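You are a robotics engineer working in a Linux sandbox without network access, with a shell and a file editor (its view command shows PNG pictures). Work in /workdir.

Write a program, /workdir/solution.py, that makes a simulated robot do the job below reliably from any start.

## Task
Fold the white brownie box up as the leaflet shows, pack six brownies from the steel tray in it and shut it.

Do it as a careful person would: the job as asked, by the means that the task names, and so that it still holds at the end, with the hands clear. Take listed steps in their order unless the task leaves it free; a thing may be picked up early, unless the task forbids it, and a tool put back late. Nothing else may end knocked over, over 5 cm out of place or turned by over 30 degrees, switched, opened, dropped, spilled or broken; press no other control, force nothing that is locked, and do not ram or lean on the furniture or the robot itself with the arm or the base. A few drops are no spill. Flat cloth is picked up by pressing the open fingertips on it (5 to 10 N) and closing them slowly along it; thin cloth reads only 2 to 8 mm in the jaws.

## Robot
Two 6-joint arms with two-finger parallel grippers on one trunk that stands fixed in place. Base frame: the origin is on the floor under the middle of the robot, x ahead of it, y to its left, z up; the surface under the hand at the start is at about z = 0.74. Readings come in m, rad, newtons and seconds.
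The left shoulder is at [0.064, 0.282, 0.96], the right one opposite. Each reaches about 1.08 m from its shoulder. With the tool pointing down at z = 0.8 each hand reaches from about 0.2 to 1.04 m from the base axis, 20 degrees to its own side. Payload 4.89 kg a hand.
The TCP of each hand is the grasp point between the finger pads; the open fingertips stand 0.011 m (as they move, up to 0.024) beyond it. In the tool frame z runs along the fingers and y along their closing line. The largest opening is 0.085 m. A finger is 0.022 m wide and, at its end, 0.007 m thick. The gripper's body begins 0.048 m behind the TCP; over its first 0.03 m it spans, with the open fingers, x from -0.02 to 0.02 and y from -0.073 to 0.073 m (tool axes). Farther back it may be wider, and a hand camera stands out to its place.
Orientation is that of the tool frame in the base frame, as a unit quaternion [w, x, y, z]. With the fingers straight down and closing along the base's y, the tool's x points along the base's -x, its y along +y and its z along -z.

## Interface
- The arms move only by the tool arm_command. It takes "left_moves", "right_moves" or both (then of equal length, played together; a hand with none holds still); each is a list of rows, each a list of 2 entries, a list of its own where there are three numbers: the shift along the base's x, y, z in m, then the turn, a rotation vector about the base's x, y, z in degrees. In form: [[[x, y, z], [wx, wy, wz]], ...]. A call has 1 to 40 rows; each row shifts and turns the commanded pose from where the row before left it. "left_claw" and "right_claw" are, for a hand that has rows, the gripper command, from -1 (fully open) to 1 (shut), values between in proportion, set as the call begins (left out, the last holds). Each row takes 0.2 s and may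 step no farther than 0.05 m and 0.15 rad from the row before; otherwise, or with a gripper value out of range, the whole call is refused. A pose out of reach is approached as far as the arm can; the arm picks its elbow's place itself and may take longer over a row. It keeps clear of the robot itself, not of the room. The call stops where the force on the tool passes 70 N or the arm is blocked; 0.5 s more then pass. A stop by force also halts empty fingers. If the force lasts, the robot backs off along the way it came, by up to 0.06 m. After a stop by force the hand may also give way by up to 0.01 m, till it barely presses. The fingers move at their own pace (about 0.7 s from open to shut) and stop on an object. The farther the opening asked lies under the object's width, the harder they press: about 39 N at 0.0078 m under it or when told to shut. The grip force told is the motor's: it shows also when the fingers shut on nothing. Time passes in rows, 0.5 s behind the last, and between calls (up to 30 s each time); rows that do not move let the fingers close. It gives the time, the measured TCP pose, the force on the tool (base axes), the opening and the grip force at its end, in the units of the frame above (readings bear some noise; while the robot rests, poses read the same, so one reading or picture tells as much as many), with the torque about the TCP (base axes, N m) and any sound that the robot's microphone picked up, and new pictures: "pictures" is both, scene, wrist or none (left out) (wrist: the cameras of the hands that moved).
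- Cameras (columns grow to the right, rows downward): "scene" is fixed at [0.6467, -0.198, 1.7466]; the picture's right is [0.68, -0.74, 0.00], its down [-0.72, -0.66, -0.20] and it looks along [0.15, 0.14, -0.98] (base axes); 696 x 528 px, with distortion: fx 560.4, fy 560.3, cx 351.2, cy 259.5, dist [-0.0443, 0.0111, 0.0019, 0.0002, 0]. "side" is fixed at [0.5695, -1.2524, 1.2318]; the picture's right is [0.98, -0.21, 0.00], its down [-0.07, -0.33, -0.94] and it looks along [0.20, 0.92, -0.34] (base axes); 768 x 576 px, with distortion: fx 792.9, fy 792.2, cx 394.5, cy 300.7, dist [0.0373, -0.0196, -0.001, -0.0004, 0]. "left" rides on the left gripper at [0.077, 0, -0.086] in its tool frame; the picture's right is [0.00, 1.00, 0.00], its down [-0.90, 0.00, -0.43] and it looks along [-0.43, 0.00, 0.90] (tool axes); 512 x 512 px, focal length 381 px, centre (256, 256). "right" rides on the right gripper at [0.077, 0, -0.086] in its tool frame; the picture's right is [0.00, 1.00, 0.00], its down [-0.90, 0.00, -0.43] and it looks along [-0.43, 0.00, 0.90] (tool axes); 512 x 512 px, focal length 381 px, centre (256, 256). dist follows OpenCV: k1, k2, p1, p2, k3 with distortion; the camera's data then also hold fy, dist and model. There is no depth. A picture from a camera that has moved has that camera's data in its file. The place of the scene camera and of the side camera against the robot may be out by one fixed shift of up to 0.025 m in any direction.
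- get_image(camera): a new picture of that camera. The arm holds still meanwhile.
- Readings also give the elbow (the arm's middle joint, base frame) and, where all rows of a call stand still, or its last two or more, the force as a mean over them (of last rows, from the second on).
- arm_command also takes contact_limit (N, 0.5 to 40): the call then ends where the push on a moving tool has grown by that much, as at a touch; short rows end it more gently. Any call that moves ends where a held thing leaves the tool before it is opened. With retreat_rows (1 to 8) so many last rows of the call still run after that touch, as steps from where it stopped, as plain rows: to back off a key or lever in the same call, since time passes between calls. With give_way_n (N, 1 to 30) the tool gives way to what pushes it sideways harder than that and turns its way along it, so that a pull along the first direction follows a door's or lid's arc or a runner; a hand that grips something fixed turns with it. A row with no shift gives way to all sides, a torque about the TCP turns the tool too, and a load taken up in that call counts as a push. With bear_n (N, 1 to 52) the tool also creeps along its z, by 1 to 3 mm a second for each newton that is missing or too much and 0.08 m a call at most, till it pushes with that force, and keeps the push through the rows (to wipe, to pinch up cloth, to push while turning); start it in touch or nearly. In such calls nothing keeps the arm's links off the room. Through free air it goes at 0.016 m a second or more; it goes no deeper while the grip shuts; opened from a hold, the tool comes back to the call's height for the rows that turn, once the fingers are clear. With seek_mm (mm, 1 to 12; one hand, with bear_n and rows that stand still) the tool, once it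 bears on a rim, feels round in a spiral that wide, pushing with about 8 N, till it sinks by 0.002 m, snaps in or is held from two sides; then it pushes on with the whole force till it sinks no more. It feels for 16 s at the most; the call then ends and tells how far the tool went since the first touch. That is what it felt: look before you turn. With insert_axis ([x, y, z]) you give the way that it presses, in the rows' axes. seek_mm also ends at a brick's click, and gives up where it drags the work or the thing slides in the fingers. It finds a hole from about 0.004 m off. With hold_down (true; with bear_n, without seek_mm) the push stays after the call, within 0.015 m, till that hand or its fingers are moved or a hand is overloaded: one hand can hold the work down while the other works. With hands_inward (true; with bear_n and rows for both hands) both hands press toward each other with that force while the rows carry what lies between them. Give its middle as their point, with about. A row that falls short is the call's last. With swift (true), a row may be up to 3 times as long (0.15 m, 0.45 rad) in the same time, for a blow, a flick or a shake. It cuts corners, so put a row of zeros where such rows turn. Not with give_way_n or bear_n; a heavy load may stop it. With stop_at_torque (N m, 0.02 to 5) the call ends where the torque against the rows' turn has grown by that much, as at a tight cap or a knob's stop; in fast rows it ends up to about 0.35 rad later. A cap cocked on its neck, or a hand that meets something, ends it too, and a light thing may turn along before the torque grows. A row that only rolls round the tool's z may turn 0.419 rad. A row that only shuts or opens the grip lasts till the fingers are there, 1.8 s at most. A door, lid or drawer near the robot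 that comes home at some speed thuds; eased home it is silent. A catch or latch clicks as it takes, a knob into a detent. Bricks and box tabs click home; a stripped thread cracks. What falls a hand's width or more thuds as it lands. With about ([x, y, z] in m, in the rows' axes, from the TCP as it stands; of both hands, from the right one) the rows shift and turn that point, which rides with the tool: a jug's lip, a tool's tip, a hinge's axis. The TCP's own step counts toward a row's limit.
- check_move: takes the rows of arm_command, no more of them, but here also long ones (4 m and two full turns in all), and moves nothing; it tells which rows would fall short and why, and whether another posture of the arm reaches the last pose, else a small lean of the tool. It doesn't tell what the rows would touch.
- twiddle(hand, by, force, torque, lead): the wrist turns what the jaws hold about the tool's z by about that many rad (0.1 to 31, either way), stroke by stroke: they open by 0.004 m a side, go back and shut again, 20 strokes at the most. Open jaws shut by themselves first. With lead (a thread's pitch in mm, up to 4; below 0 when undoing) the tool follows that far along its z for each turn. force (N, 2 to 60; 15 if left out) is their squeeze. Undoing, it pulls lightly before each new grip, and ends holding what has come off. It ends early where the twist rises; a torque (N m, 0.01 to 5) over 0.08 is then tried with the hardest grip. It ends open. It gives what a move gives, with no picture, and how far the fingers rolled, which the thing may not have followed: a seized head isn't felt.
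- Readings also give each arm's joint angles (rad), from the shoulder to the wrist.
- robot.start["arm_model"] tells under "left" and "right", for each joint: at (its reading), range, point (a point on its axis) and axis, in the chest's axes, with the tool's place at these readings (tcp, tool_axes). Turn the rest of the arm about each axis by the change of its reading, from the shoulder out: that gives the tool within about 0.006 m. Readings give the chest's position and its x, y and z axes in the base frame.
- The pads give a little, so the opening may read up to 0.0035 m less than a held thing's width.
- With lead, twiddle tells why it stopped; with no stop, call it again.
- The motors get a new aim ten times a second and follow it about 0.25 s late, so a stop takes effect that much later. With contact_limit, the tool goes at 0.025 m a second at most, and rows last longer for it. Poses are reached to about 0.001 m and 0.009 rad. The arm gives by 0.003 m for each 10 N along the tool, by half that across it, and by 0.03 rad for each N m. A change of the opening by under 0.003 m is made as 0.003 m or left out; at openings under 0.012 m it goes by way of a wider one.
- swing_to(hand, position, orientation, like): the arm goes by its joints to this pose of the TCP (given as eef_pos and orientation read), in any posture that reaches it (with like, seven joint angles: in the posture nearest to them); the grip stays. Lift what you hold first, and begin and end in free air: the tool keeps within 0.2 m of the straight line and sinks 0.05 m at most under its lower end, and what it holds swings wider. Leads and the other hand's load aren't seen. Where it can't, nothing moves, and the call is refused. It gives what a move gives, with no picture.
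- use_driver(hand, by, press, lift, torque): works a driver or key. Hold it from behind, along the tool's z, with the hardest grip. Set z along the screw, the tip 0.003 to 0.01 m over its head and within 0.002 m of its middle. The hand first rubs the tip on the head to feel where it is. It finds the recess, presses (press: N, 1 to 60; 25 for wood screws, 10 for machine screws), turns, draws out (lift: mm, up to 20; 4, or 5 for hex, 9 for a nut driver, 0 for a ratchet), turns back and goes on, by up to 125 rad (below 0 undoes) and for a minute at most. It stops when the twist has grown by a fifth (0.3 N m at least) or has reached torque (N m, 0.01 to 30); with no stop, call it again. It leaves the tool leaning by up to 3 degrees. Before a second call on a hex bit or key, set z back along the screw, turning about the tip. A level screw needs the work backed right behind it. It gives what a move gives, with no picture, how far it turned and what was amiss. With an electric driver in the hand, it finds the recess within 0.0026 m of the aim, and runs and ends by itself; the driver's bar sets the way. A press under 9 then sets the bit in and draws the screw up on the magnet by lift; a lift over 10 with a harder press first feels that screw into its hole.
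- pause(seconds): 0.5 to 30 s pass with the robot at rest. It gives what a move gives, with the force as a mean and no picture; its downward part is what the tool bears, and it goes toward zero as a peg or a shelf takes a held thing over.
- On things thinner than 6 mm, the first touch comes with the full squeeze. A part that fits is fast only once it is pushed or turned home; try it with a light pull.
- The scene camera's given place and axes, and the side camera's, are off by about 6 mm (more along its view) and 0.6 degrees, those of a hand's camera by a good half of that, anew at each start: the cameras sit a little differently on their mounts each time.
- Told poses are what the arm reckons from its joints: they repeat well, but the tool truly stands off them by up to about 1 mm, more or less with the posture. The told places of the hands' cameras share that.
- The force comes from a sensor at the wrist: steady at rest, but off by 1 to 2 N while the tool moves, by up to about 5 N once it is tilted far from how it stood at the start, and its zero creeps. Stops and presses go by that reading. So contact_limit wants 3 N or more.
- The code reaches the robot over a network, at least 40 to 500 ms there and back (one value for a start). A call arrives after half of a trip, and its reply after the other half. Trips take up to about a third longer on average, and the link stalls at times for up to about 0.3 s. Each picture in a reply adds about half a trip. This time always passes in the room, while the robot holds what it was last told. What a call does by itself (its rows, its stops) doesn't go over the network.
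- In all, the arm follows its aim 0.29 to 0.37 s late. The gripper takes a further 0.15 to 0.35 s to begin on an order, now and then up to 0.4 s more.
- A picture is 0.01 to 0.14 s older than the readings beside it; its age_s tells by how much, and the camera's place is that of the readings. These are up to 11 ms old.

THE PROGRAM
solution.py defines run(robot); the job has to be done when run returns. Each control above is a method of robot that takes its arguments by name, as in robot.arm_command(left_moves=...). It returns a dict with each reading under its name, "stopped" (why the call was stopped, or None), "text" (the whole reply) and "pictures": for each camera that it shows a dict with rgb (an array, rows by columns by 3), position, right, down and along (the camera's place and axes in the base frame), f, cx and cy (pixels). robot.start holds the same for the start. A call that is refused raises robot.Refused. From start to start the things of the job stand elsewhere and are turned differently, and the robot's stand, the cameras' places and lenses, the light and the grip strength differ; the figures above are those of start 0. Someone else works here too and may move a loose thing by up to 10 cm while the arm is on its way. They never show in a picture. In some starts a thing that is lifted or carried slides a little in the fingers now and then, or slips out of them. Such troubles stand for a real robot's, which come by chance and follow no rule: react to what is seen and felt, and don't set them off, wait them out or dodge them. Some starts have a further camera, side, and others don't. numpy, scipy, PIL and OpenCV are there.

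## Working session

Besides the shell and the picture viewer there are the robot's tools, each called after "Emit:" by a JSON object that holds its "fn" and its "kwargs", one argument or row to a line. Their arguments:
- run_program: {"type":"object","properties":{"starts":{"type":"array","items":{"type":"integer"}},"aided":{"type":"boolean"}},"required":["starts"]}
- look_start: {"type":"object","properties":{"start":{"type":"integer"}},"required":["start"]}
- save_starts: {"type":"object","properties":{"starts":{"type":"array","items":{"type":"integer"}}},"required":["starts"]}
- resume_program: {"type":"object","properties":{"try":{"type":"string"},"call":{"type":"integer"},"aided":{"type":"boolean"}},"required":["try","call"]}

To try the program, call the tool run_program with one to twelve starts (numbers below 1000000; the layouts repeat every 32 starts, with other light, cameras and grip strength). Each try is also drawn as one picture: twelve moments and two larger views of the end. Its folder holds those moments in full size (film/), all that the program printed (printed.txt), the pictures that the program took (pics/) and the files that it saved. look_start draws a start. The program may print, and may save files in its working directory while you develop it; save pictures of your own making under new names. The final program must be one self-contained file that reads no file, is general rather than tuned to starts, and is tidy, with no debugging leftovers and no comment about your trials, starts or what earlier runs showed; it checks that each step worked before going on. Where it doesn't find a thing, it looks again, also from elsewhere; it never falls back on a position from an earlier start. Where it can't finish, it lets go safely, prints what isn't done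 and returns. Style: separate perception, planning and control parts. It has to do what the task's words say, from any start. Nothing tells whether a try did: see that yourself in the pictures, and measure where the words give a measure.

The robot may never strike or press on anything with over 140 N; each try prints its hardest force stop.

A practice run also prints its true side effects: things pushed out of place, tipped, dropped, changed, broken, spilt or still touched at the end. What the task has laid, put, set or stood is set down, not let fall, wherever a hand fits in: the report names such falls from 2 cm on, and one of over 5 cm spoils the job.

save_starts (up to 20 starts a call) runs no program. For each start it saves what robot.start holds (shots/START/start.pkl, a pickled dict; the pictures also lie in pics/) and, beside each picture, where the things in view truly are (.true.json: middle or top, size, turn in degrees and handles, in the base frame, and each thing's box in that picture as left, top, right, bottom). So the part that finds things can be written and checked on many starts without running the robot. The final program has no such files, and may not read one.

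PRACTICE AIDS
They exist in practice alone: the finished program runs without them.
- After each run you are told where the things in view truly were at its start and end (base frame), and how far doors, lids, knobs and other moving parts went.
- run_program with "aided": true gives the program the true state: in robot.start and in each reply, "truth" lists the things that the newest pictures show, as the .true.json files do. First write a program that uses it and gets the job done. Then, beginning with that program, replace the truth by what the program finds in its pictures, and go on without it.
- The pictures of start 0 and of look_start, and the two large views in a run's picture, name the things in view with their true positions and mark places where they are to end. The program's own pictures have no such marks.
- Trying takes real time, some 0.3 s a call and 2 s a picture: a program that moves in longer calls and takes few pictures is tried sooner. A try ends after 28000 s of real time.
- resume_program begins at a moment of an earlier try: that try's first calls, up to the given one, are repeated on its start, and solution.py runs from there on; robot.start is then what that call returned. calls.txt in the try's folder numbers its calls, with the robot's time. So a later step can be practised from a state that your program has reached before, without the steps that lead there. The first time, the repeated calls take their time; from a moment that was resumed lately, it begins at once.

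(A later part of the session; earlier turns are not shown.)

View /workdir/view/scenes0.png

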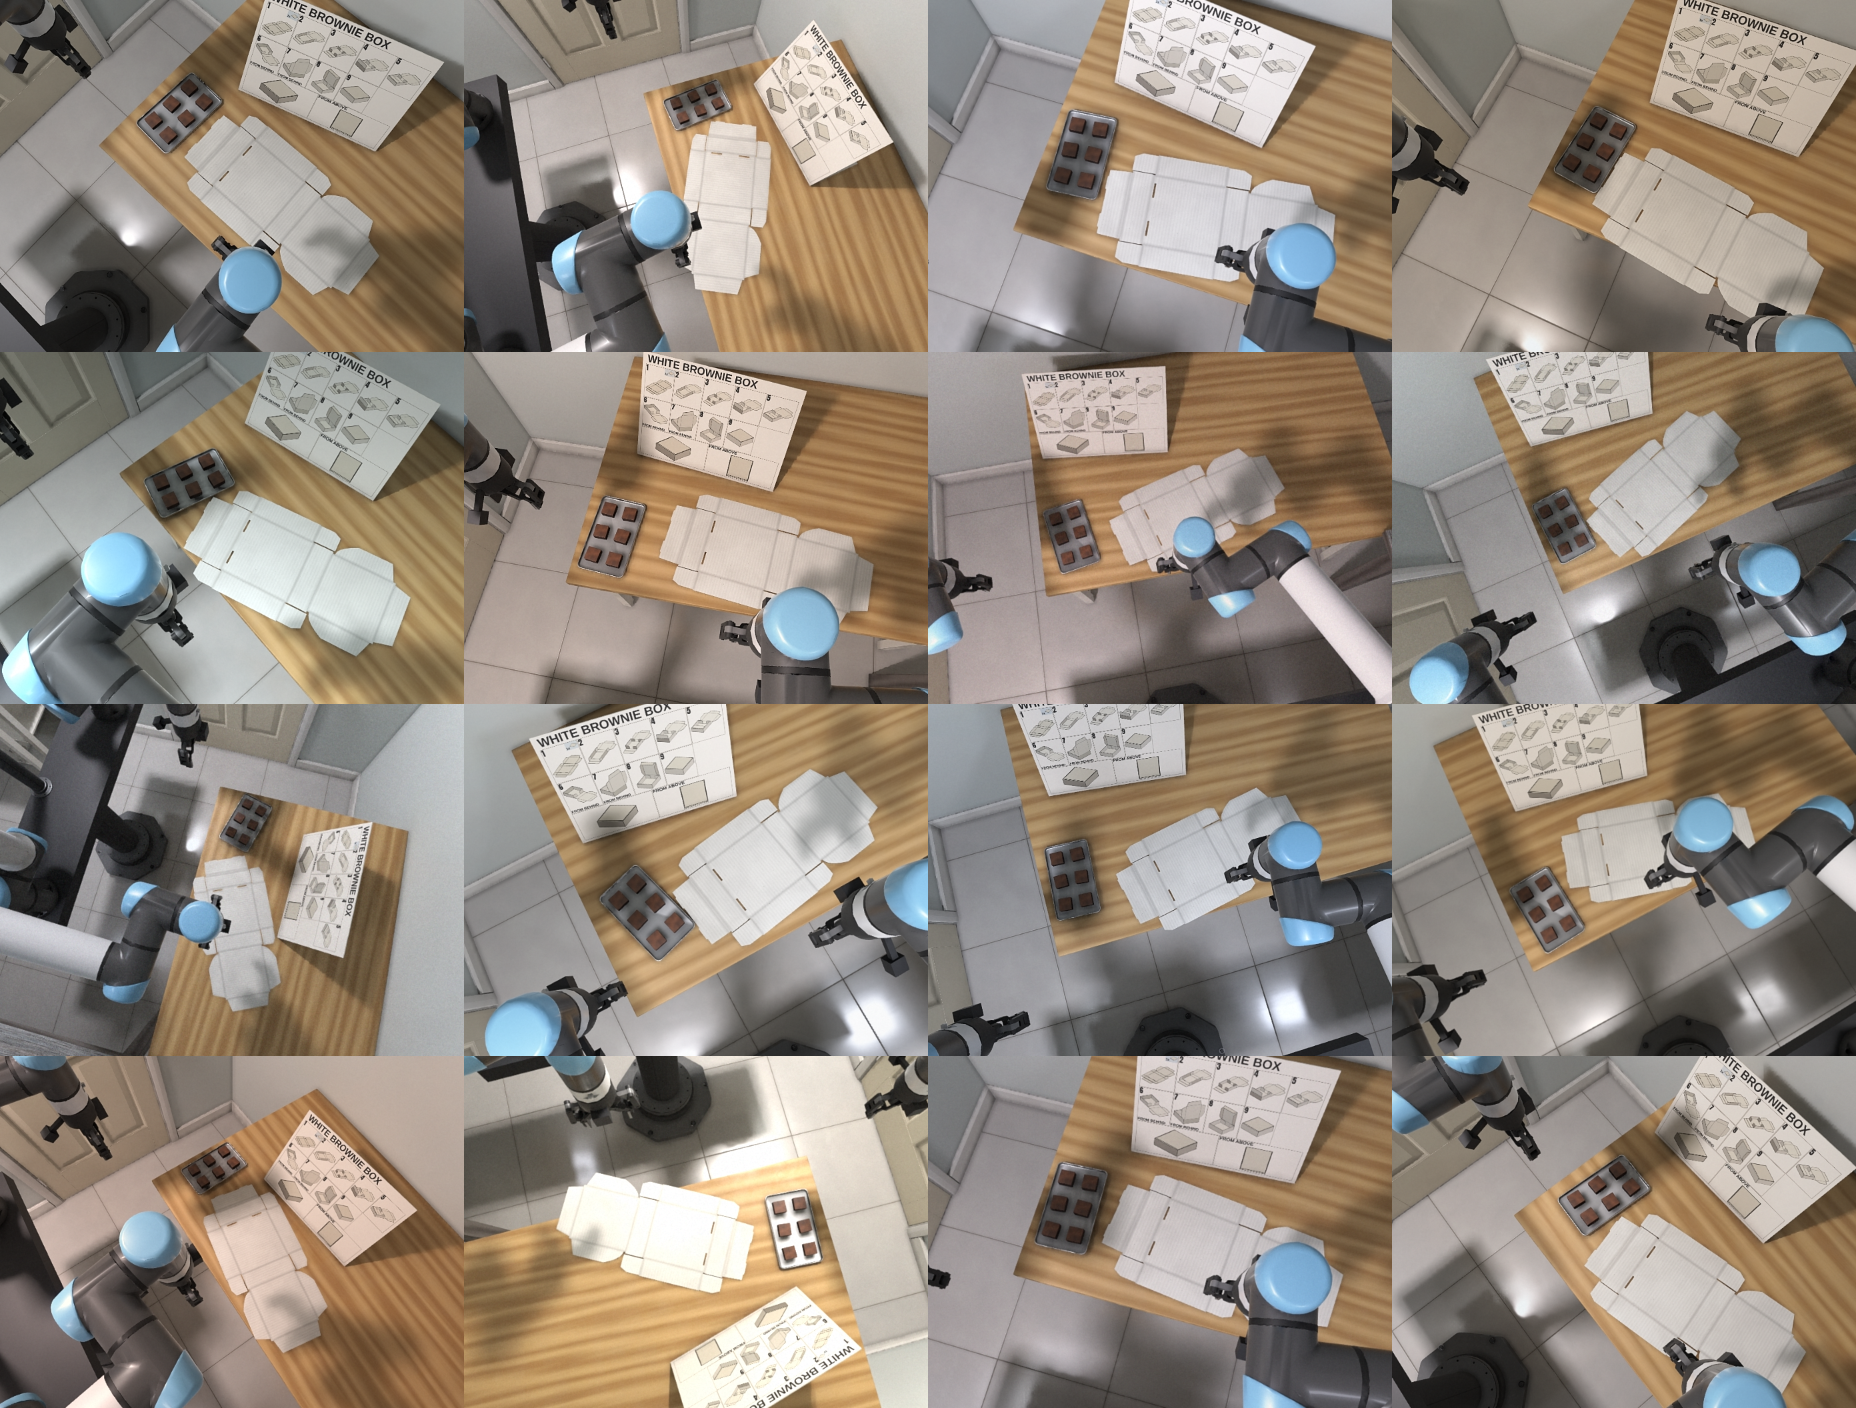

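```bash
cd /workdir; cat > tools/table.py <<'E'
import json,pickle,numpy as np
P={}
for s in range(32):
    d=json.load(open(f'shots/{s}/pics/000_scene.true.json'))['things']
    st=pickle.load(open(f'shots/{s}/start.pkl','rb'))
    T={}
    for x in d: T.setdefault(x['name'],[]).append(x)
    b=T['white brownie box'][0]; t=T.get('steel tray',[{}])[0]; br=T['brownie']
    bc=np.mean([x['centre'] for x in br],0)
    print(s,'box',b['centre'],b['size'],b['yaw'],'tray',t.get('centre'),t.get('yaw'),'n',len(br),bc.round(3),br[0]['size'],len(st['pictures']))
    a=np.radians(b['yaw']); R=np.array([[np.cos(a),-np.sin(a),0],[np.sin(a),np.cos(a),0],[0,0,1]])
    for k,v in T.items():
        v=v[0]
        if 'pivot' in v:
            P.setdefault(k,[]).append(np.r_[R.T@(np.array(v['centre'])-b['centre']),R.T@(np.array(v['pivot'])-b['centre']),R.T@v['axis'],v['now'],v['shut_open'],R.T@(np.array(v.get('handles',[b['centre']])[0])-b['centre'])])
        elif k not in ('brownie','steel tray','white brownie box','white brownie box inside'): print(k,v)
np.set_printoptions(linewidth=200,suppress=True,precision=4)
for k,v in P.items(): print(k,len(v),np.mean(v,0), np.ptp(np.array(v)[:,9]))
E
python3 tools/table.py
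```

```text
0 box [0.817, -0.154, 0.741] [0.173, 0.183, 0.003] -179.0 tray [0.818, 0.146, 0.745] -93.0 n 6 [0.818 0.146 0.753] [0.036, 0.036, 0.019] 4
1 box [0.841, -0.052, 0.741] [0.173, 0.183, 0.003] 156.0 tray [0.823, 0.242, 0.745] -83.0 n 6 [0.823 0.242 0.753] [0.036, 0.036, 0.019] 4
2 box [0.807, -0.14, 0.741] [0.173, 0.183, 0.003] -173.0 tray None None n 6 [0.88  0.152 0.753] [0.036, 0.036, 0.019] 4
3 box [0.819, -0.061, 0.741] [0.173, 0.183, 0.003] 172.0 tray None None n 6 [0.906 0.204 0.753] [0.036, 0.036, 0.019] 4
4 box [0.801, -0.195, 0.741] [0.173, 0.183, 0.003] -158.0 tray None None n 6 [0.777 0.097 0.753] [0.036, 0.036, 0.019] 4
5 box [0.764, -0.193, 0.741] [0.173, 0.183, 0.003] 173.0 tray [0.747, 0.156, 0.745] -94.0 n 6 [0.747 0.156 0.753] [0.036, 0.036, 0.019] 4
6 box [0.776, -0.094, 0.741] [0.173, 0.183, 0.003] -165.0 tray [0.773, 0.248, 0.745] -81.0 n 6 [0.773 0.248 0.753] [0.036, 0.036, 0.019] 4
7 box [0.775, -0.081, 0.741] [0.173, 0.183, 0.003] -161.0 tray [0.8, 0.209, 0.745] -86.0 n 6 [0.8   0.209 0.753] [0.036, 0.036, 0.019] 4
8 box [0.774, -0.285, 0.741] [0.173, 0.183, 0.003] -156.0 tray None None n 6 [0.739 0.068 0.753] [0.036, 0.036, 0.019] 4
9 box [0.776, -0.175, 0.741] [0.173, 0.183, 0.003] -171.0 tray [0.809, 0.116, 0.745] -73.0 n 6 [0.81  0.116 0.753] [0.036, 0.036, 0.019] 4
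10 box [0.742, -0.234, 0.741] [0.173, 0.183, 0.003] -169.0 tray None None n 6 [0.803 0.106 0.753] [0.036, 0.036, 0.019] 4
11 box [0.831, -0.16, 0.741] [0.173, 0.183, 0.003] 163.0 tray [0.788, 0.141, 0.745] -85.0 n 6 [0.788 0.141 0.753] [0.036, 0.036, 0.019] 4
12 box [0.778, -0.157, 0.741] [0.173, 0.183, 0.003] 169.0 tray None None n 6 [0.819 0.16  0.753] [0.036, 0.036, 0.019] 4
13 box [0.793, -0.082, 0.741] [0.173, 0.183, 0.003] 152.0 tray [0.853, 0.246, 0.745] -93.0 n 6 [0.853 0.246 0.753] [0.036, 0.036, 0.019] 4
14 box [0.782, -0.096, 0.741] [0.173, 0.183, 0.003] 173.0 tray None None n 6 [0.794 0.212 0.753] [0.036, 0.036, 0.019] 4
15 box [0.792, -0.201, 0.741] [0.173, 0.183, 0.003] -165.0 tray [0.819, 0.091, 0.745] -92.0 n 6 [0.819 0.091 0.753] [0.036, 0.036, 0.019] 4
16 box [0.772, -0.211, 0.741] [0.173, 0.183, 0.003] 171.0 tray None None n 6 [0.843 0.138 0.753] [0.036, 0.036, 0.019] 4
17 box [0.84, -0.144, 0.741] [0.173, 0.183, 0.003] -177.0 tray [0.806, 0.15, 0.745] -91.0 n 6 [0.806 0.15  0.753] [0.036, 0.036, 0.019] 4
18 box [0.809, -0.024, 0.741] [0.173, 0.183, 0.003] 175.0 tray None None n 6 [0.848 0.255 0.753] [0.036, 0.036, 0.019] 4
19 box [0.846, -0.151, 0.741] [0.173, 0.183, 0.003] 146.0 tray [0.778, 0.155, 0.745] -87.0 n 6 [0.778 0.155 0.753] [0.036, 0.036, 0.019] 4
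20 box [0.83, -0.157, 0.741] [0.173, 0.183, 0.003] -164.0 tray [0.785, 0.213, 0.745] 88.0 n 6 [0.785 0.213 0.753] [0.036, 0.036, 0.019] 4
21 box [0.806, -0.299, 0.741] [0.173, 0.183, 0.003] 171.0 tray [0.807, 0.055, 0.745] 82.0 n 6 [0.807 0.055 0.753] [0.036, 0.036, 0.019] 4
22 box [0.808, -0.134, 0.741] [0.173, 0.183, 0.003] 155.0 tray None None n 6 [0.833 0.156 0.753] [0.036, 0.036, 0.019] 4
23 box [0.795, -0.19, 0.741] [0.173, 0.183, 0.003] 170.0 tray None None n 6 [0.807 0.152 0.753] [0.036, 0.036, 0.019] 4
24 box [0.832, -0.191, 0.741] [0.173, 0.183, 0.003] -171.0 tray None None n 6 [0.856 0.099 0.753] [0.036, 0.036, 0.019] 4
25 box [0.772, -0.239, 0.741] [0.173, 0.183, 0.003] 145.0 tray None None n 6 [0.772 0.047 0.753] [0.036, 0.036, 0.019] 4
26 box [0.759, -0.096, 0.741] [0.173, 0.183, 0.003] 145.0 tray [0.73, 0.229, 0.745] -92.0 n 6 [0.73  0.229 0.753] [0.036, 0.036, 0.019] 4
27 box [0.768, -0.176, 0.741] [0.173, 0.183, 0.003] 174.0 tray None None n 6 [0.812 0.13  0.753] [0.036, 0.036, 0.019] 4
28 box [0.786, -0.027, 0.741] [0.173, 0.183, 0.003] 170.0 tray [0.754, 0.261, 0.745] 85.0 n 6 [0.754 0.261 0.753] [0.036, 0.036, 0.019] 4
29 box [0.819, -0.196, 0.741] [0.173, 0.183, 0.003] -176.0 tray [0.808, 0.1, 0.745] -85.0 n 6 [0.808 0.1   0.753] [0.036, 0.036, 0.019] 4
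30 box [0.775, -0.167, 0.741] [0.173, 0.183, 0.003] 170.0 tray None None n 6 [0.886 0.104 0.753] [0.036, 0.036, 0.019] 4
31 box [0.767, -0.194, 0.741] [0.173, 0.183, 0.003] 176.0 tray None None n 6 [0.823 0.09  0.753] [0.036, 0.036, 0.019] 4
white brownie box right back ear 32 [ 0.1131  0.1174  0.      0.1139  0.0882  0.      1.0004 -0.0012  0.      0.     90.      0.      0.1089  0.1402  0.    ] 0.0
white brownie box right side 32 [ 0.1132 -0.0001  0.      0.0865 -0.      0.     -0.0012 -1.0004  0.      0.     90.      0.      0.      0.      0.    ] 0.0
white brownie box right lid wing 25 [ 0.1029  0.2347  0.      0.0821  0.2314  0.     -0.0005 -1.      0.      0.     90.      0.      0.1191  0.2471  0.    ] 0.0
white brownie box back wall 31 [ 0.0001  0.1183  0.      0.0001  0.0917  0.      1.0004 -0.0011  0.      0.     90.      0.      0.      0.      0.    ] 0.0
white brownie box right front ear 26 [ 0.1128 -0.1175  0.      0.1136 -0.0883  0.     -1.0006  0.0017  0.      0.     90.      0.      0.1085 -0.1404  0.    ] 0.0
white brownie box lid 22 [ 0.0002  0.2313  0.      0.0001  0.1447  0.      0.9997 -0.0014  0.      0.     90.      0.      0.      0.      0.    ] 0.0
white brownie box front wall 19 [-0.0002 -0.1183  0.     -0.0002 -0.0916  0.     -1.0013  0.0007  0.      0.     90.      0.      0.      0.      0.    ] 0.0
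white brownie box lid flap 9 [ 0.0006  0.3396  0.      0.0005  0.3176  0.      0.9989 -0.0012  0.      0.     90.      0.      0.0006  0.3546  0.    ] 0.0
white brownie box left lid wing 6 [-0.1023  0.235   0.     -0.0813  0.2316  0.      0.0002  0.9984  0.      0.     90.      0.     -0.1185  0.2474  0.    ] 0.0
white brownie box left back ear 10 [-0.1128  0.1177  0.     -0.1136  0.0882  0.      0.9997 -0.0018  0.      0.     90.      0.     -0.1022  0.1404  0.    ] 0.0
white brownie box wall top 13 [-0.0002 -0.1481  0.     -0.0004 -0.1445  0.     -1.0019  0.0014  0.      0.     90.      0.      0.      0.      0.    ] 0.0
white brownie box inner wall 9 [ 0.     -0.1775  0.     -0.0001 -0.1513  0.     -1.0016  0.0014  0.      0.     90.      0.     -0.0002 -0.1957  0.    ] 0.0
white brownie box left side 2 [-0.1129  0.0005  0.     -0.0861  0.0008  0.      0.006   1.003   0.      0.     90.      0.      0.      0.      0.    ] 0.0
```

View /workdir/view/scenes1.png

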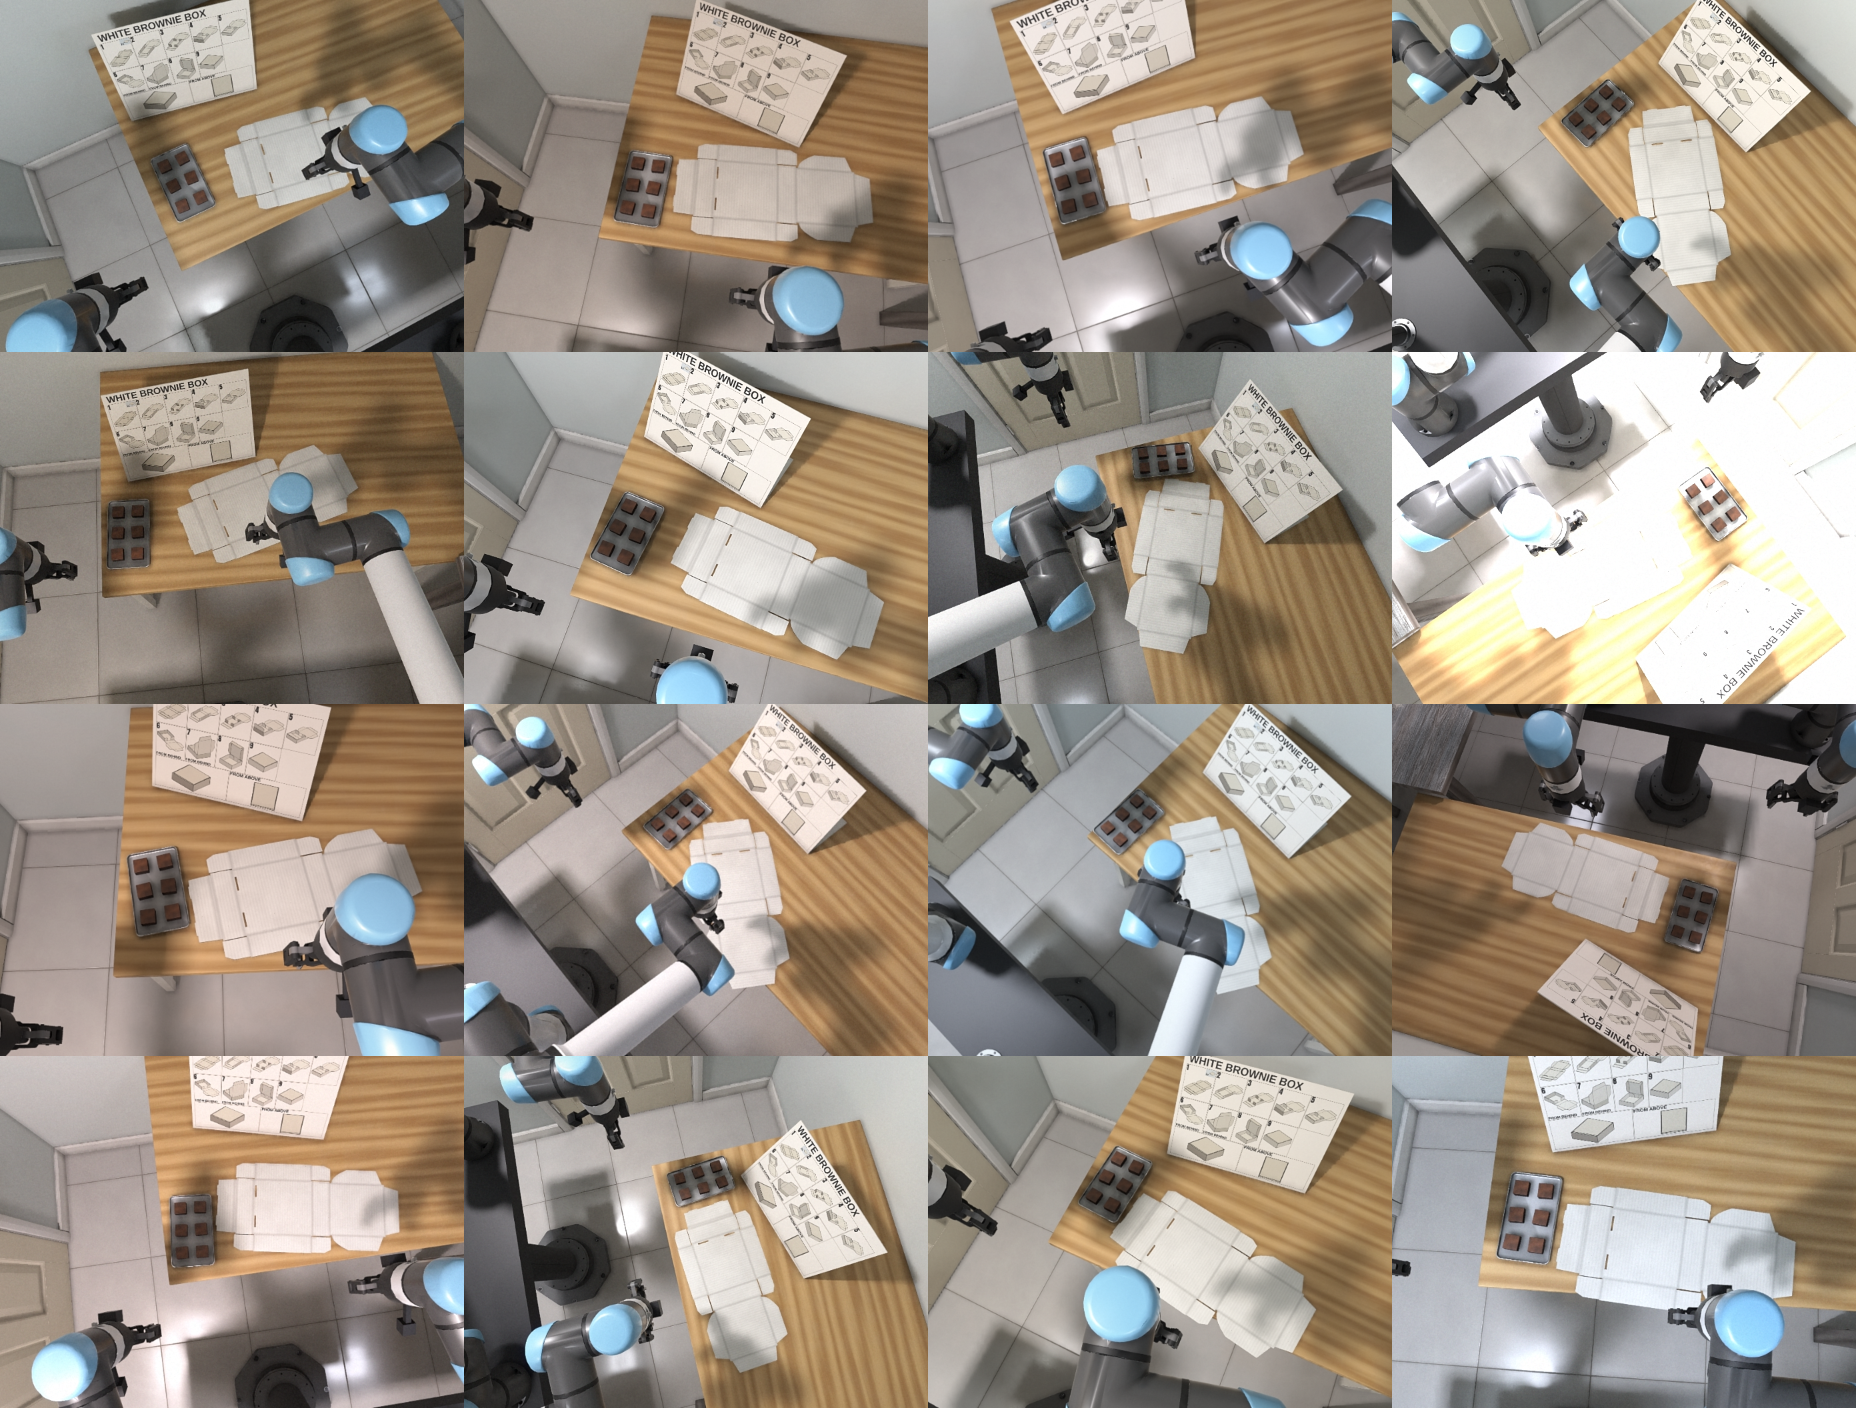

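```bash
cd /workdir; mkdir -p src; cat > src/lib0.py <<'E'
import numpy as np, cv2, json, pickle, os, time
from scipy.spatial.transform import Rotation as Rot
np.set_printoptions(precision=4, suppress=True, linewidth=200)
DOWN = np.array([[-1.,0,0],[0,1,0],[0,0,-1]])
def rot(axis, deg):
    a = {'x':[1,0,0],'y':[0,1,0],'z':[0,0,1]}[axis] if isinstance(axis,str) else axis
    return Rot.from_rotvec(np.radians(deg)*np.array(a,float)/np.linalg.norm(a)).as_matrix()
def qmat(q): return Rot.from_quat([q[1],q[2],q[3],q[0]]).as_matrix()
class Ctl:
    def __init__(s, robot):
        s.robot=robot; s.last=robot.start
        s.cmd={h:s.meas(h) for h in ('left','right')}
    def meas(s,h): return np.array(s.last[h+'_eef_pos']), qmat(s.last[h+'_orientation'])
    def go(s,h,p,R=None,claw=None,step=0.04,astep=0.14,**kw):
        p0,R0=s.cmd[h]; R=R0 if R is None else R; p=np.array(p,float)
        rv=Rot.from_matrix(R@R0.T).as_rotvec()
        n=max(1,int(np.ceil(max(np.linalg.norm(p-p0)/step,np.linalg.norm(rv)/astep))))
        rows=[[list((p-p0)/n),list(np.degrees(rv)/n)]]*n
        while rows:
            a={h+'_moves':rows[:40]}; rows=rows[40:]
            if claw is not None: a[h+'_claw']=claw
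            s.last=s.robot.arm_command(**a,**kw)
            if s.last['stopped']: print('STOP',s.last['stopped']); s.cmd[h]=s.meas(h); return s.last
        s.cmd[h]=(p,R)
        return s.last
E
cat src/lib0.py > solution.py; cat >> solution.py <<'E'
def run(robot):
    print(os.getcwd(), [a for a in dir(robot) if not a.startswith('_')])
    c=Ctl(robot)
    R=rot('y',-25)@DOWN
    c.go('right',[0.95,-0.1,1.02],R,claw=-1); print(c.last['text'])
    robot.get_image(camera='right')
    for y in (0.06,-0.03,-0.12,-0.21):
        c.go('right',[1.06,y,0.97],R); print(c.last['text'])
        robot.get_image(camera='right')
    for y in (-0.12,-0.03,0.06):
        c.go('right',[1.03,y,0.91],R); print(c.last['text'])
        robot.get_image(camera='right')
    R=rot('y',15)@DOWN
    c.go('right',[0.9,0.,0.95],DOWN)
    for y in (-0.05,-0.2,-0.38):
        c.go('right',[0.87,y,0.93],R); print(c.last['text'])
        r=robot.get_image(camera='right')
    print({k:v for k,v in r.items() if k!='pictures'})
    c.go('right',[0.7,-0.55,0.85],rot('z',90)@DOWN)
    for cl in (-1,-.5,0,.5,0.8,1):
        c.go('right',c.cmd['right'][0],claw=cl,pictures='both'); print(cl,c.last['right_grip_width'],c.last['t'],list(c.last['pictures']))
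E
```

```text
(no output)
```

Emit:
{"fn": "run_program", "kwargs": {
  "starts": [0],
  "aided": true
}}

```text
start 0: the program ran to its end; ended at 36 s after 30 calls; force stops 0; side effects: none; picture: runs/003_start0/film.png
truly, at the start (base frame, m): white brownie box middle [0.817, -0.154, 0.741], turned -179.0 degrees; brownie middle [0.82, 0.176, 0.753], turned -90.0 degrees; white brownie box inside top [0.817, -0.155, 0.743], turned -179.0 degrees; brownie middle [0.888, 0.173, 0.753], turned -93.0 degrees; brownie middle [0.752, 0.18, 0.753], turned -96.0 degrees; brownie middle [0.817, 0.116, 0.753], turned -96.0 degrees; brownie middle [0.749, 0.12, 0.753], turned -93.0 degrees; brownie middle [0.885, 0.113, 0.753], turned -90.0 degrees; white brownie box right back ear middle [0.705, -0.272, 0.741], turned to 0.0 degrees (shut 90.0, open 0.0); white brownie box right side middle [0.704, -0.155, 0.741], turned to 0.0 degrees (shut 90.0, open 0.0); white brownie box right lid wing middle [0.717, -0.389, 0.741], turned to 0.0 degrees (shut 90.0, open 0.0); white brownie box back wall middle [0.818, -0.272, 0.741], turned to -0.0 degrees (shut 90.0, open 0.0); steel tray middle [0.818, 0.146, 0.745], turned -93.0 degrees; white brownie box right front ear middle [0.703, -0.037, 0.741], turned to -0.0 degrees (shut 90.0, open 0.0); white brownie box lid middle [0.82, -0.385, 0.741], turned to 0.0 degrees (shut 90.0, open 0.0); white brownie box front wall middle [0.816, -0.035, 0.741], turned to -0.0 degrees (shut 90.0, open 0.0)
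truly, at the end (base frame, m): white brownie box middle [0.817, -0.154, 0.741], turned -179.0 degrees; brownie middle [0.82, 0.176, 0.753], turned -90.0 degrees; white brownie box inside top [0.817, -0.155, 0.743], turned -179.0 degrees; brownie middle [0.888, 0.173, 0.753], turned -93.0 degrees; brownie middle [0.752, 0.18, 0.753], turned -96.0 degrees; brownie middle [0.817, 0.116, 0.753], turned -96.0 degrees; brownie middle [0.749, 0.12, 0.753], turned -93.0 degrees; brownie middle [0.885, 0.113, 0.753], turned -90.0 degrees; white brownie box lid flap middle [0.821, -0.493, 0.741], turned to 0.0 degrees (shut 90.0, open 0.0); white brownie box right lid wing middle [0.717, -0.389, 0.741], turned to 0.0 degrees (shut 90.0, open 0.0); steel tray middle [0.818, 0.146, 0.745], turned -93.0 degrees; white brownie box lid middle [0.82, -0.385, 0.741], turned to 0.0 degrees (shut 90.0, open 0.0); white brownie box inner wall middle [0.816, 0.024, 0.741], turned to -0.0 degrees (shut 90.0, open 0.0); white brownie box wall top middle [0.816, -0.005, 0.741], turned to -0.0 degrees (shut 90.0, open 0.0); white brownie box right back ear middle [0.705, -0.272, 0.741], turned to 0.0 degrees (shut 90.0, open 0.0); white brownie box right front ear middle [0.703, -0.037, 0.741], turned to -0.0 degrees (shut 90.0, open 0.0)
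truly, parts that move: white brownie box right back ear turns from 90 (shut) to 0 (open) degrees: 0 at the start, 0 to 0 on the way, 0 at the end; white brownie box right side turns from 90 (shut) to 0 (open) degrees: 0 at the start, 0 to 0 on the way, 0 at the end; white brownie box right lid wing turns from 90 (shut) to 0 (open) degrees: 0 at the start, 0 to 0 on the way, 0 at the end; white brownie box back wall turns from 90 (shut) to 0 (open) degrees: -0 at the start, -0 to -0 on the way, -0 at the end; white brownie box right front ear turns from 90 (shut) to 0 (open) degrees: -0 at the start, -0 to -0 on the way, -0 at the end; white brownie box lid turns from 90 (shut) to 0 (open) degrees: 0 at the start, 0 to 0 on the way, 0 at the end; white brownie box front wall turns from 90 (shut) to 0 (open) degrees: -0 at the start, -0 to -0 on the way, -0 at the end; white brownie box left side turns from 90 (shut) to 0 (open) degrees: 0 at the start, 0 to 0 on the way, 0 at the end
 0.019], 'yaw': -93.0, 'tilt': 0, 'foot_top_z': [0.744, 0.763]}, {'name': 'brownie', 'centre': [0.752, 0.18, 0.753], 'size': [0.036, 0.036, 0.019], 'yaw': -96.0, 'tilt': 0, 'foot_top_z': [0.744, 0.763]}, {'name': 'brownie', 'centre': [0.817, 0.116, 0.753], 'size': [0.036, 0.036, 0.019], 'yaw': -96.0, 'tilt': 0, 'foot_top_z': [0.744, 0.763]}, {'name': 'brownie', 'centre': [0.749, 0.12, 0.753], 'size': [0.036, 0.036, 0.019], 'yaw': -93.0, 'tilt': 0, 'foot_top_z': [0.744, 0.763]}, {'name': 'brownie', 'centre': [0.885, 0.113, 0.753], 'size': [0.036, 0.036, 0.019], 'yaw': -90.0, 'tilt': 0, 'foot_top_z': [0.744, 0.763]}, {'name': 'white brownie box lid flap', 'centre': [0.821, -0.493, 0.741], 'handles': [[0.821, -0.508, 0.741]], 'moves': 'turns', 'axis': [-1.0, -0.01, 0.0], 'pivot': [0.82, -0.471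, 0.741], 'now': 0.0, 'shut_open': [90.0, 0.0]}, {'name': 'white brownie box lid', 'centre': [0.82, -0.385, 0.741], 'moves': 'turns', 'axis': [-1.0, -0.01, 0.0], 'pivot': [0.819, -0.298, 0.741], 'now': 0.0, 'shut_open': [90.0, 0.0]}, {'name': 'white brownie box right lid wing', 'centre': [0.717, -0.389, 0.741], 'handles': [[0.701, -0.402, 0.741]], 'moves': 'turns', 'axis': [-0.01, 1.0, 0.0], 'pivot': [0.738, -0.386, 0.741], 'now': 0.0, 'shut_open': [90.0, 0.0]}, {'name': 'white brownie box left lid wing', 'centre': [0.922, -0.387, 0.741], 'handles': [[0.939, -0.399, 0.741]], 'moves': 'turns', 'axis': [0.01, -1.0, 0.0], 'pivot': [0.902, -0.384, 0.741], 'now': 0.0, 'shut_open': [90.0, 0.0]}, {'name': 'white brownie box back wall', 'centre': [0.818, -0.272, 0.741], 'moves': 'turns', 'axis': [-1.0, -0.01, 0.0], 'pivot': [0.818, -0.245, 0.741], 'now': -0.0, 'shut_open': [90.0, 0.0]}, {'name': 'white brownie box right back ear', 'centre': [0.705, -0.272, 0.741], 'handles': [[0.71, -0.295, 0.741]], 'moves': 'turns', 'axis': [-1.0, -0.01, 0.0], 'pivot': [0.704, -0.243, 0.741], 'now': 0.0, 'shut_open': [90.0, 0.0]}, {'name': 'steel tray', 'centre': [0.818, 0.146, 0.745], 'size': [0.13, 0.22, 0.01], 'yaw': -93.0, 'tilt': 0, 'foot_top_z': [0.74, 0.75]}, {'name': 'white brownie box left back ear', 'centre': [0.931, -0.27, 0.741], 'handles': [[0.921, -0.293, 0.741]], 'moves': 'turns', 'axis': [-1.0, -0.01, 0.0], 'pivot': [0.932, -0.241, 0.741], 'now': 0.0, 'shut_open': [90.0, 0.0]}]}
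-1 0.0853 27.6 ['scene', 'right']
-0.5 0.0644 29.6 ['scene', 'right']
0 0.0421 31.3 ['scene', 'right']
0.5 0.0212 33.1 ['scene', 'right']
0.8 0.0083 34.5 ['scene', 'right']
1 0.0 36.0 ['scene', 'right']
```

```bash
cd /workdir; ls runs/003_start0 runs/003_start0/*/; head -c 3000 runs/003_start0/printed.txt; cat runs/003_start0/calls.txt | cut -c1-200
```

```text
runs/003_start0:
calls.txt
film
film.png
pics
printed.txt
solution.py

runs/003_start0/film/:
00_0s.png
01_5s.png
02_11s.png
03_16s.png
04_21s.png
05_27s.png
06_30s.png
07_31s.png
08_33s.png
09_34s.png
10_36s.png
11_36s.png

runs/003_start0/pics/:
000_left.json
000_left.png
000_right.json
000_right.png
000_scene.json
000_scene.png
000_side.json
000_side.png
002_right.json
002_right.png
005_right.json
005_right.png
007_right.json
007_right.png
009_right.json
009_right.png
012_right.json
012_right.png
014_right.json
014_right.png
016_right.json
016_right.png
019_right.json
019_right.png
022_right.json
022_right.png
025_right.json
025_right.png
027_right.json
027_right.png
030_right.json
030_right.png
030_scene.json
030_scene.png
031_right.json
031_right.png
031_scene.json
031_scene.png
032_right.json
032_right.png
032_scene.json
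032_scene.png
033_right.json
033_right.png
033_scene.json
033_scene.png
034_right.json
034_right.png
034_scene.json
034_scene.png
035_right.json
035_right.png
035_scene.json
035_scene.png
/workdir/runs/003_start0 ['Refused', 'start']
t: 2.6
left_eef_pos: [0.702, 0.3056, 1.0142]
left_orientation: [-0.001, 0.0, 1.0, 0.0]
left_wrist_force: [0.1, 0.2, 0.2]
left_wrist_torque: [-0.03, 0.0, 0.0]
left_grip_width: 0.0853
left_grasp_force: 0.1
left_joint angles: [-0.03, 0.384, 0.0, 1.44, 1.822, 1.571, -0.03]
left_elbow: [0.219, 0.4181, 1.354]
right_eef_pos: [0.9498, -0.0987, 1.02]
right_orientation: [0.215, 0.002, 0.977, -0.001]
right_wrist_force: [-2.2, 0.2, 0.5]
right_wrist_torque: [-0.06, -0.28, -0.02]
right_grip_width: 0.0853
right_grasp_force: 0.1
right_joint angles: [0.229, 0.998, 0.0, 0.552, 1.972, 1.667, 0.213]
right_elbow: [0.406, -0.3319, 1.1901]
right joints allow a turn about the tool's z of: [2.793, -3.142]
chest position: [0.0, 0.0001, 0.96]
chest axes: [[1.0, 0.0001, 0.0], [-0.0001, 1.0, -0.0001], [0.0, 0.0001, 1.0]]
t: 5.2
left_eef_pos: [0.7019, 0.3057, 1.0142]
left_orientation: [-0.001, 0.0, 1.0, 0.0]
left_wrist_force: [0.3, 0.0, 0.0]
left_wrist_torque: [-0.02, 0.04, 0.0]
left_grip_width: 0.0853
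left_grasp_force: 0.2
left_joint angles: [-0.03, 0.384, 0.0, 1.44, 1.822, 1.571, -0.031]
left_elbow: [0.219, 0.4181, 1.354]
right_eef_pos: [0.9744, -0.0638, 1.0081]
right_orientation: [0.217, 0.002, 0.976, 0.0]
right_wrist_force: [-2.4, -0.3, 0.3]
right_wrist_torque: [0.03, -0.27, 0.01]
right_grip_width: 0.0853
right_grasp_force: 0.1
right_joint angles: [0.262, 1.281, 0.0, 0.019, 1.726, 1.681, 0.241]
right_elbow: [0.4521, -0.3081, 1.081]
right hand out of reach, approached as far as the arm can: row 2 (row 2: joint 3 at its end (1 is at the shoulder); short by 0.022 m and 0.0 rad)
right joints allow a turn about the tool's z of: [2.793, -3.142]
chest position: [0.0, 0.0, 0.96]
chest axes: [[1.0, 0.0, 0.0], [0.0, 1.0, 0.0], [0.0, 0.0, 1.0]]
t: 7.7
left_eef_pos: [0.7018, 0.3059, 1.0143]
left_orientation: [-0.001, 0.0, 1.0, 0.0]
left_wrist_force: [0.1, 0.0, 0.6]
left_wrist_torque: [0.0, 0.02, 0.01]
left_grip_width: 0.0853
left_grasp_force: 0.1
left_joint angles: [-0.031, 0.382, 0.0, 1.44, 1.822, 1.571, -0.031]
left_elbow: [0.219, 0.4181, 1.354]
right_eef_pos: [0.9746, -0.153, 1.008]
right_orientation: [0.216, 0.001, 0.976, 0.001]
right_wrist_force: [-2.0, 0.0, 0.6]
right_wrist_torque: [0.01, -0.21, -0.01]
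right_grip_width: 0.0853
right_grasp_force: 0.0
right_joint angles: [0.161, 1.018, 0.0, 0.548, 1.997, 1.639, 0.15]
right_elbow: [0.416, -0.355, 1.183]
right joints allow a turn about the tool's z of: [2.793, -3.142]
chest position: [0.0, 0.0, 0.96]
chest axes: [[1.0, 0.0, 0.0], [0.0, 1.0, 0.0], [0.0, 0.0, 1.0]]
t: 9.4
left_eef_pos: [0.702, 0.3053, 1.0142]
left_orientation: [-0.001, 0.0, 1.0, 0.0]
left_wrist_force: [-0.2, 0.2, 0.0]
left_wrist_torque: [-0.03, -0.04, -0.01]
left_grip_width: 0.0853
left_grasp_force: 0.0
left_joint angles: [-0.03, 0.384, 0.0, 1.44, 1.822, 1.571, -0.03]
left_elbow: [0.219, 0.4181, 1.354]
right_eef_pos: [0.9748, -0.2429, 1.0081]
right_orientation: [0.217, 0.001, 0.976, 0.001]
right_wrist_force: [-2.2, -0.2, 1 2.6 s arm_command
2 2.7 s get_image
3 5.2 s arm_command
4 5.3 s get_image
5 7.7 s arm_command
6 7.9 s get_image
7 9.4 s arm_command
8 9.5 s get_image
9 11.0 s arm_command
10 11.2 s get_image
11 12.7 s arm_command
12 12.8 s get_image
13 14.4 s arm_command
14 14.6 s get_image
15 16.1 s arm_command
16 16.2 s get_image
17 18.1 s arm_command
18 19.3 s arm_command
19 19.5 s get_image
20 21.2 s arm_command
21 21.3 s get_image
22 23.2 s arm_command
23 23.3 s get_image
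24 26.6 s arm_command
25 27.6 s arm_command
26 29.6 s arm_command
27 31.3 s arm_command
28 33.1 s arm_command
29 34.5 s arm_command
30 36.0 s arm_command
```

View /workdir/runs/003_start0/film.png

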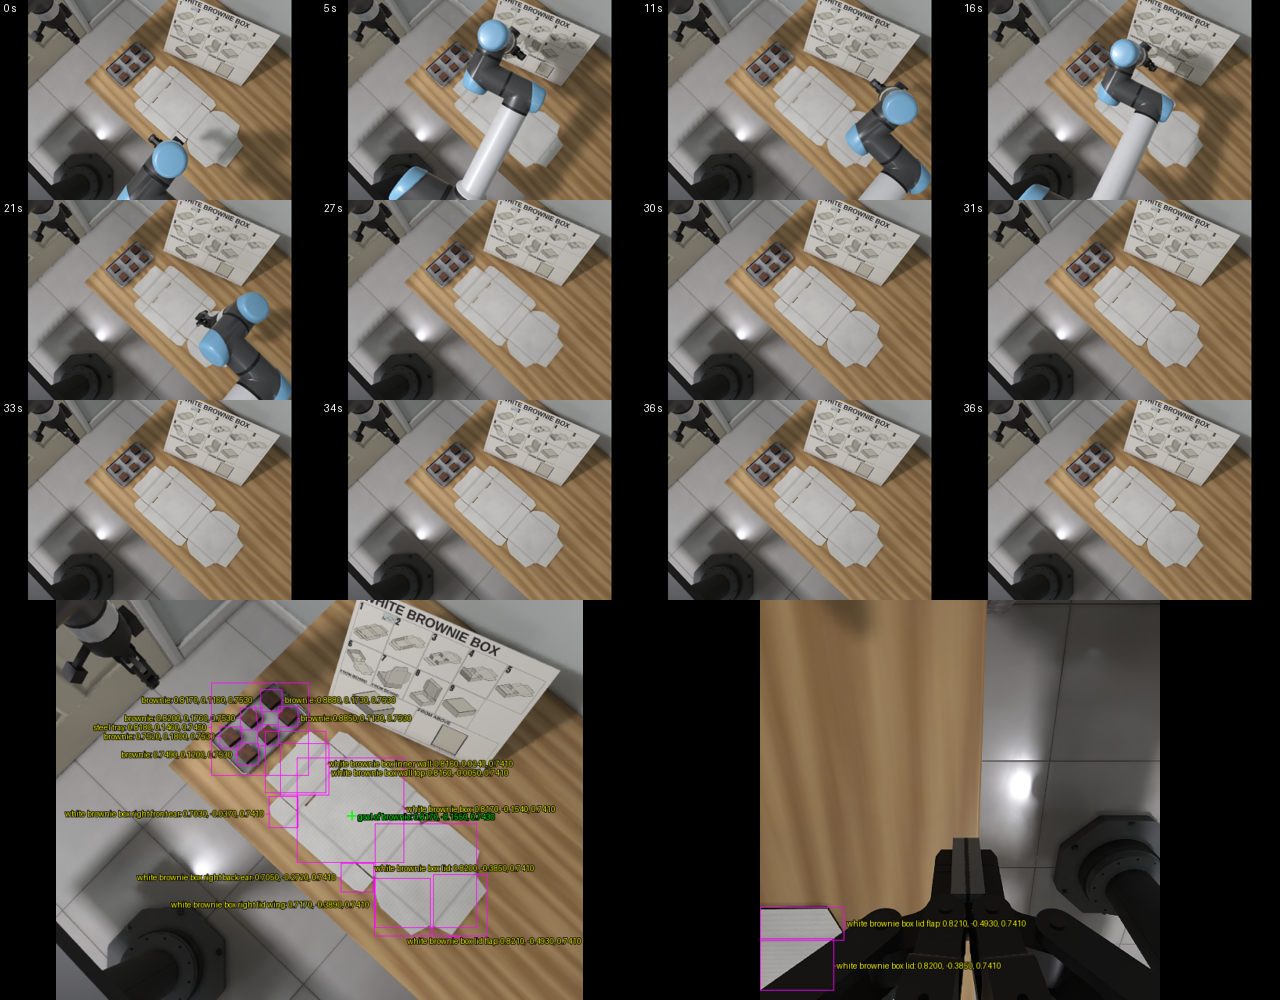

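```bash
cd /workdir; cat > tools/mont.py <<'E'
import sys,cv2,numpy as np,glob,os
# usage: mont.py out cols size[r] files...
out,cols,size=sys.argv[1],int(sys.argv[2]),sys.argv[3]
r=size.endswith('r'); size=int(size.rstrip('r'))
ims=[]
for f in sys.argv[4:]:
    im=cv2.imread(f)
    if r: im=im[::-1,::-1]
    k=size/im.shape[1]; im=cv2.resize(im,None,fx=k,fy=k,interpolation=cv2.INTER_CUBIC if k>1 else cv2.INTER_AREA)
    cv2.putText(im,os.path.basename(f)[:-4],(4,16),0,0.55,(0,0,255),2); ims.append(im)
H=max(i.shape[0] for i in ims); W=max(i.shape[1] for i in ims)
ims=[cv2.copyMakeBorder(i,0,H-i.shape[0],0,W-i.shape[1],0) for i in ims]
while len(ims)%cols: ims.append(np.zeros_like(ims[0]))
cv2.imwrite(f'/workdir/view/{out}.png',np.vstack([np.hstack(ims[i:i+cols]) for i in range(0,len(ims),cols)]))
E
cd runs/003_start0/pics; python3 /workdir/tools/mont.py a 3 512r 002_right.png 005_right.png 007_right.png 016_right.png 014_right.png 019_right.png 022_right.png 025_right.png 027_right.png
```

```text
(no output)
```

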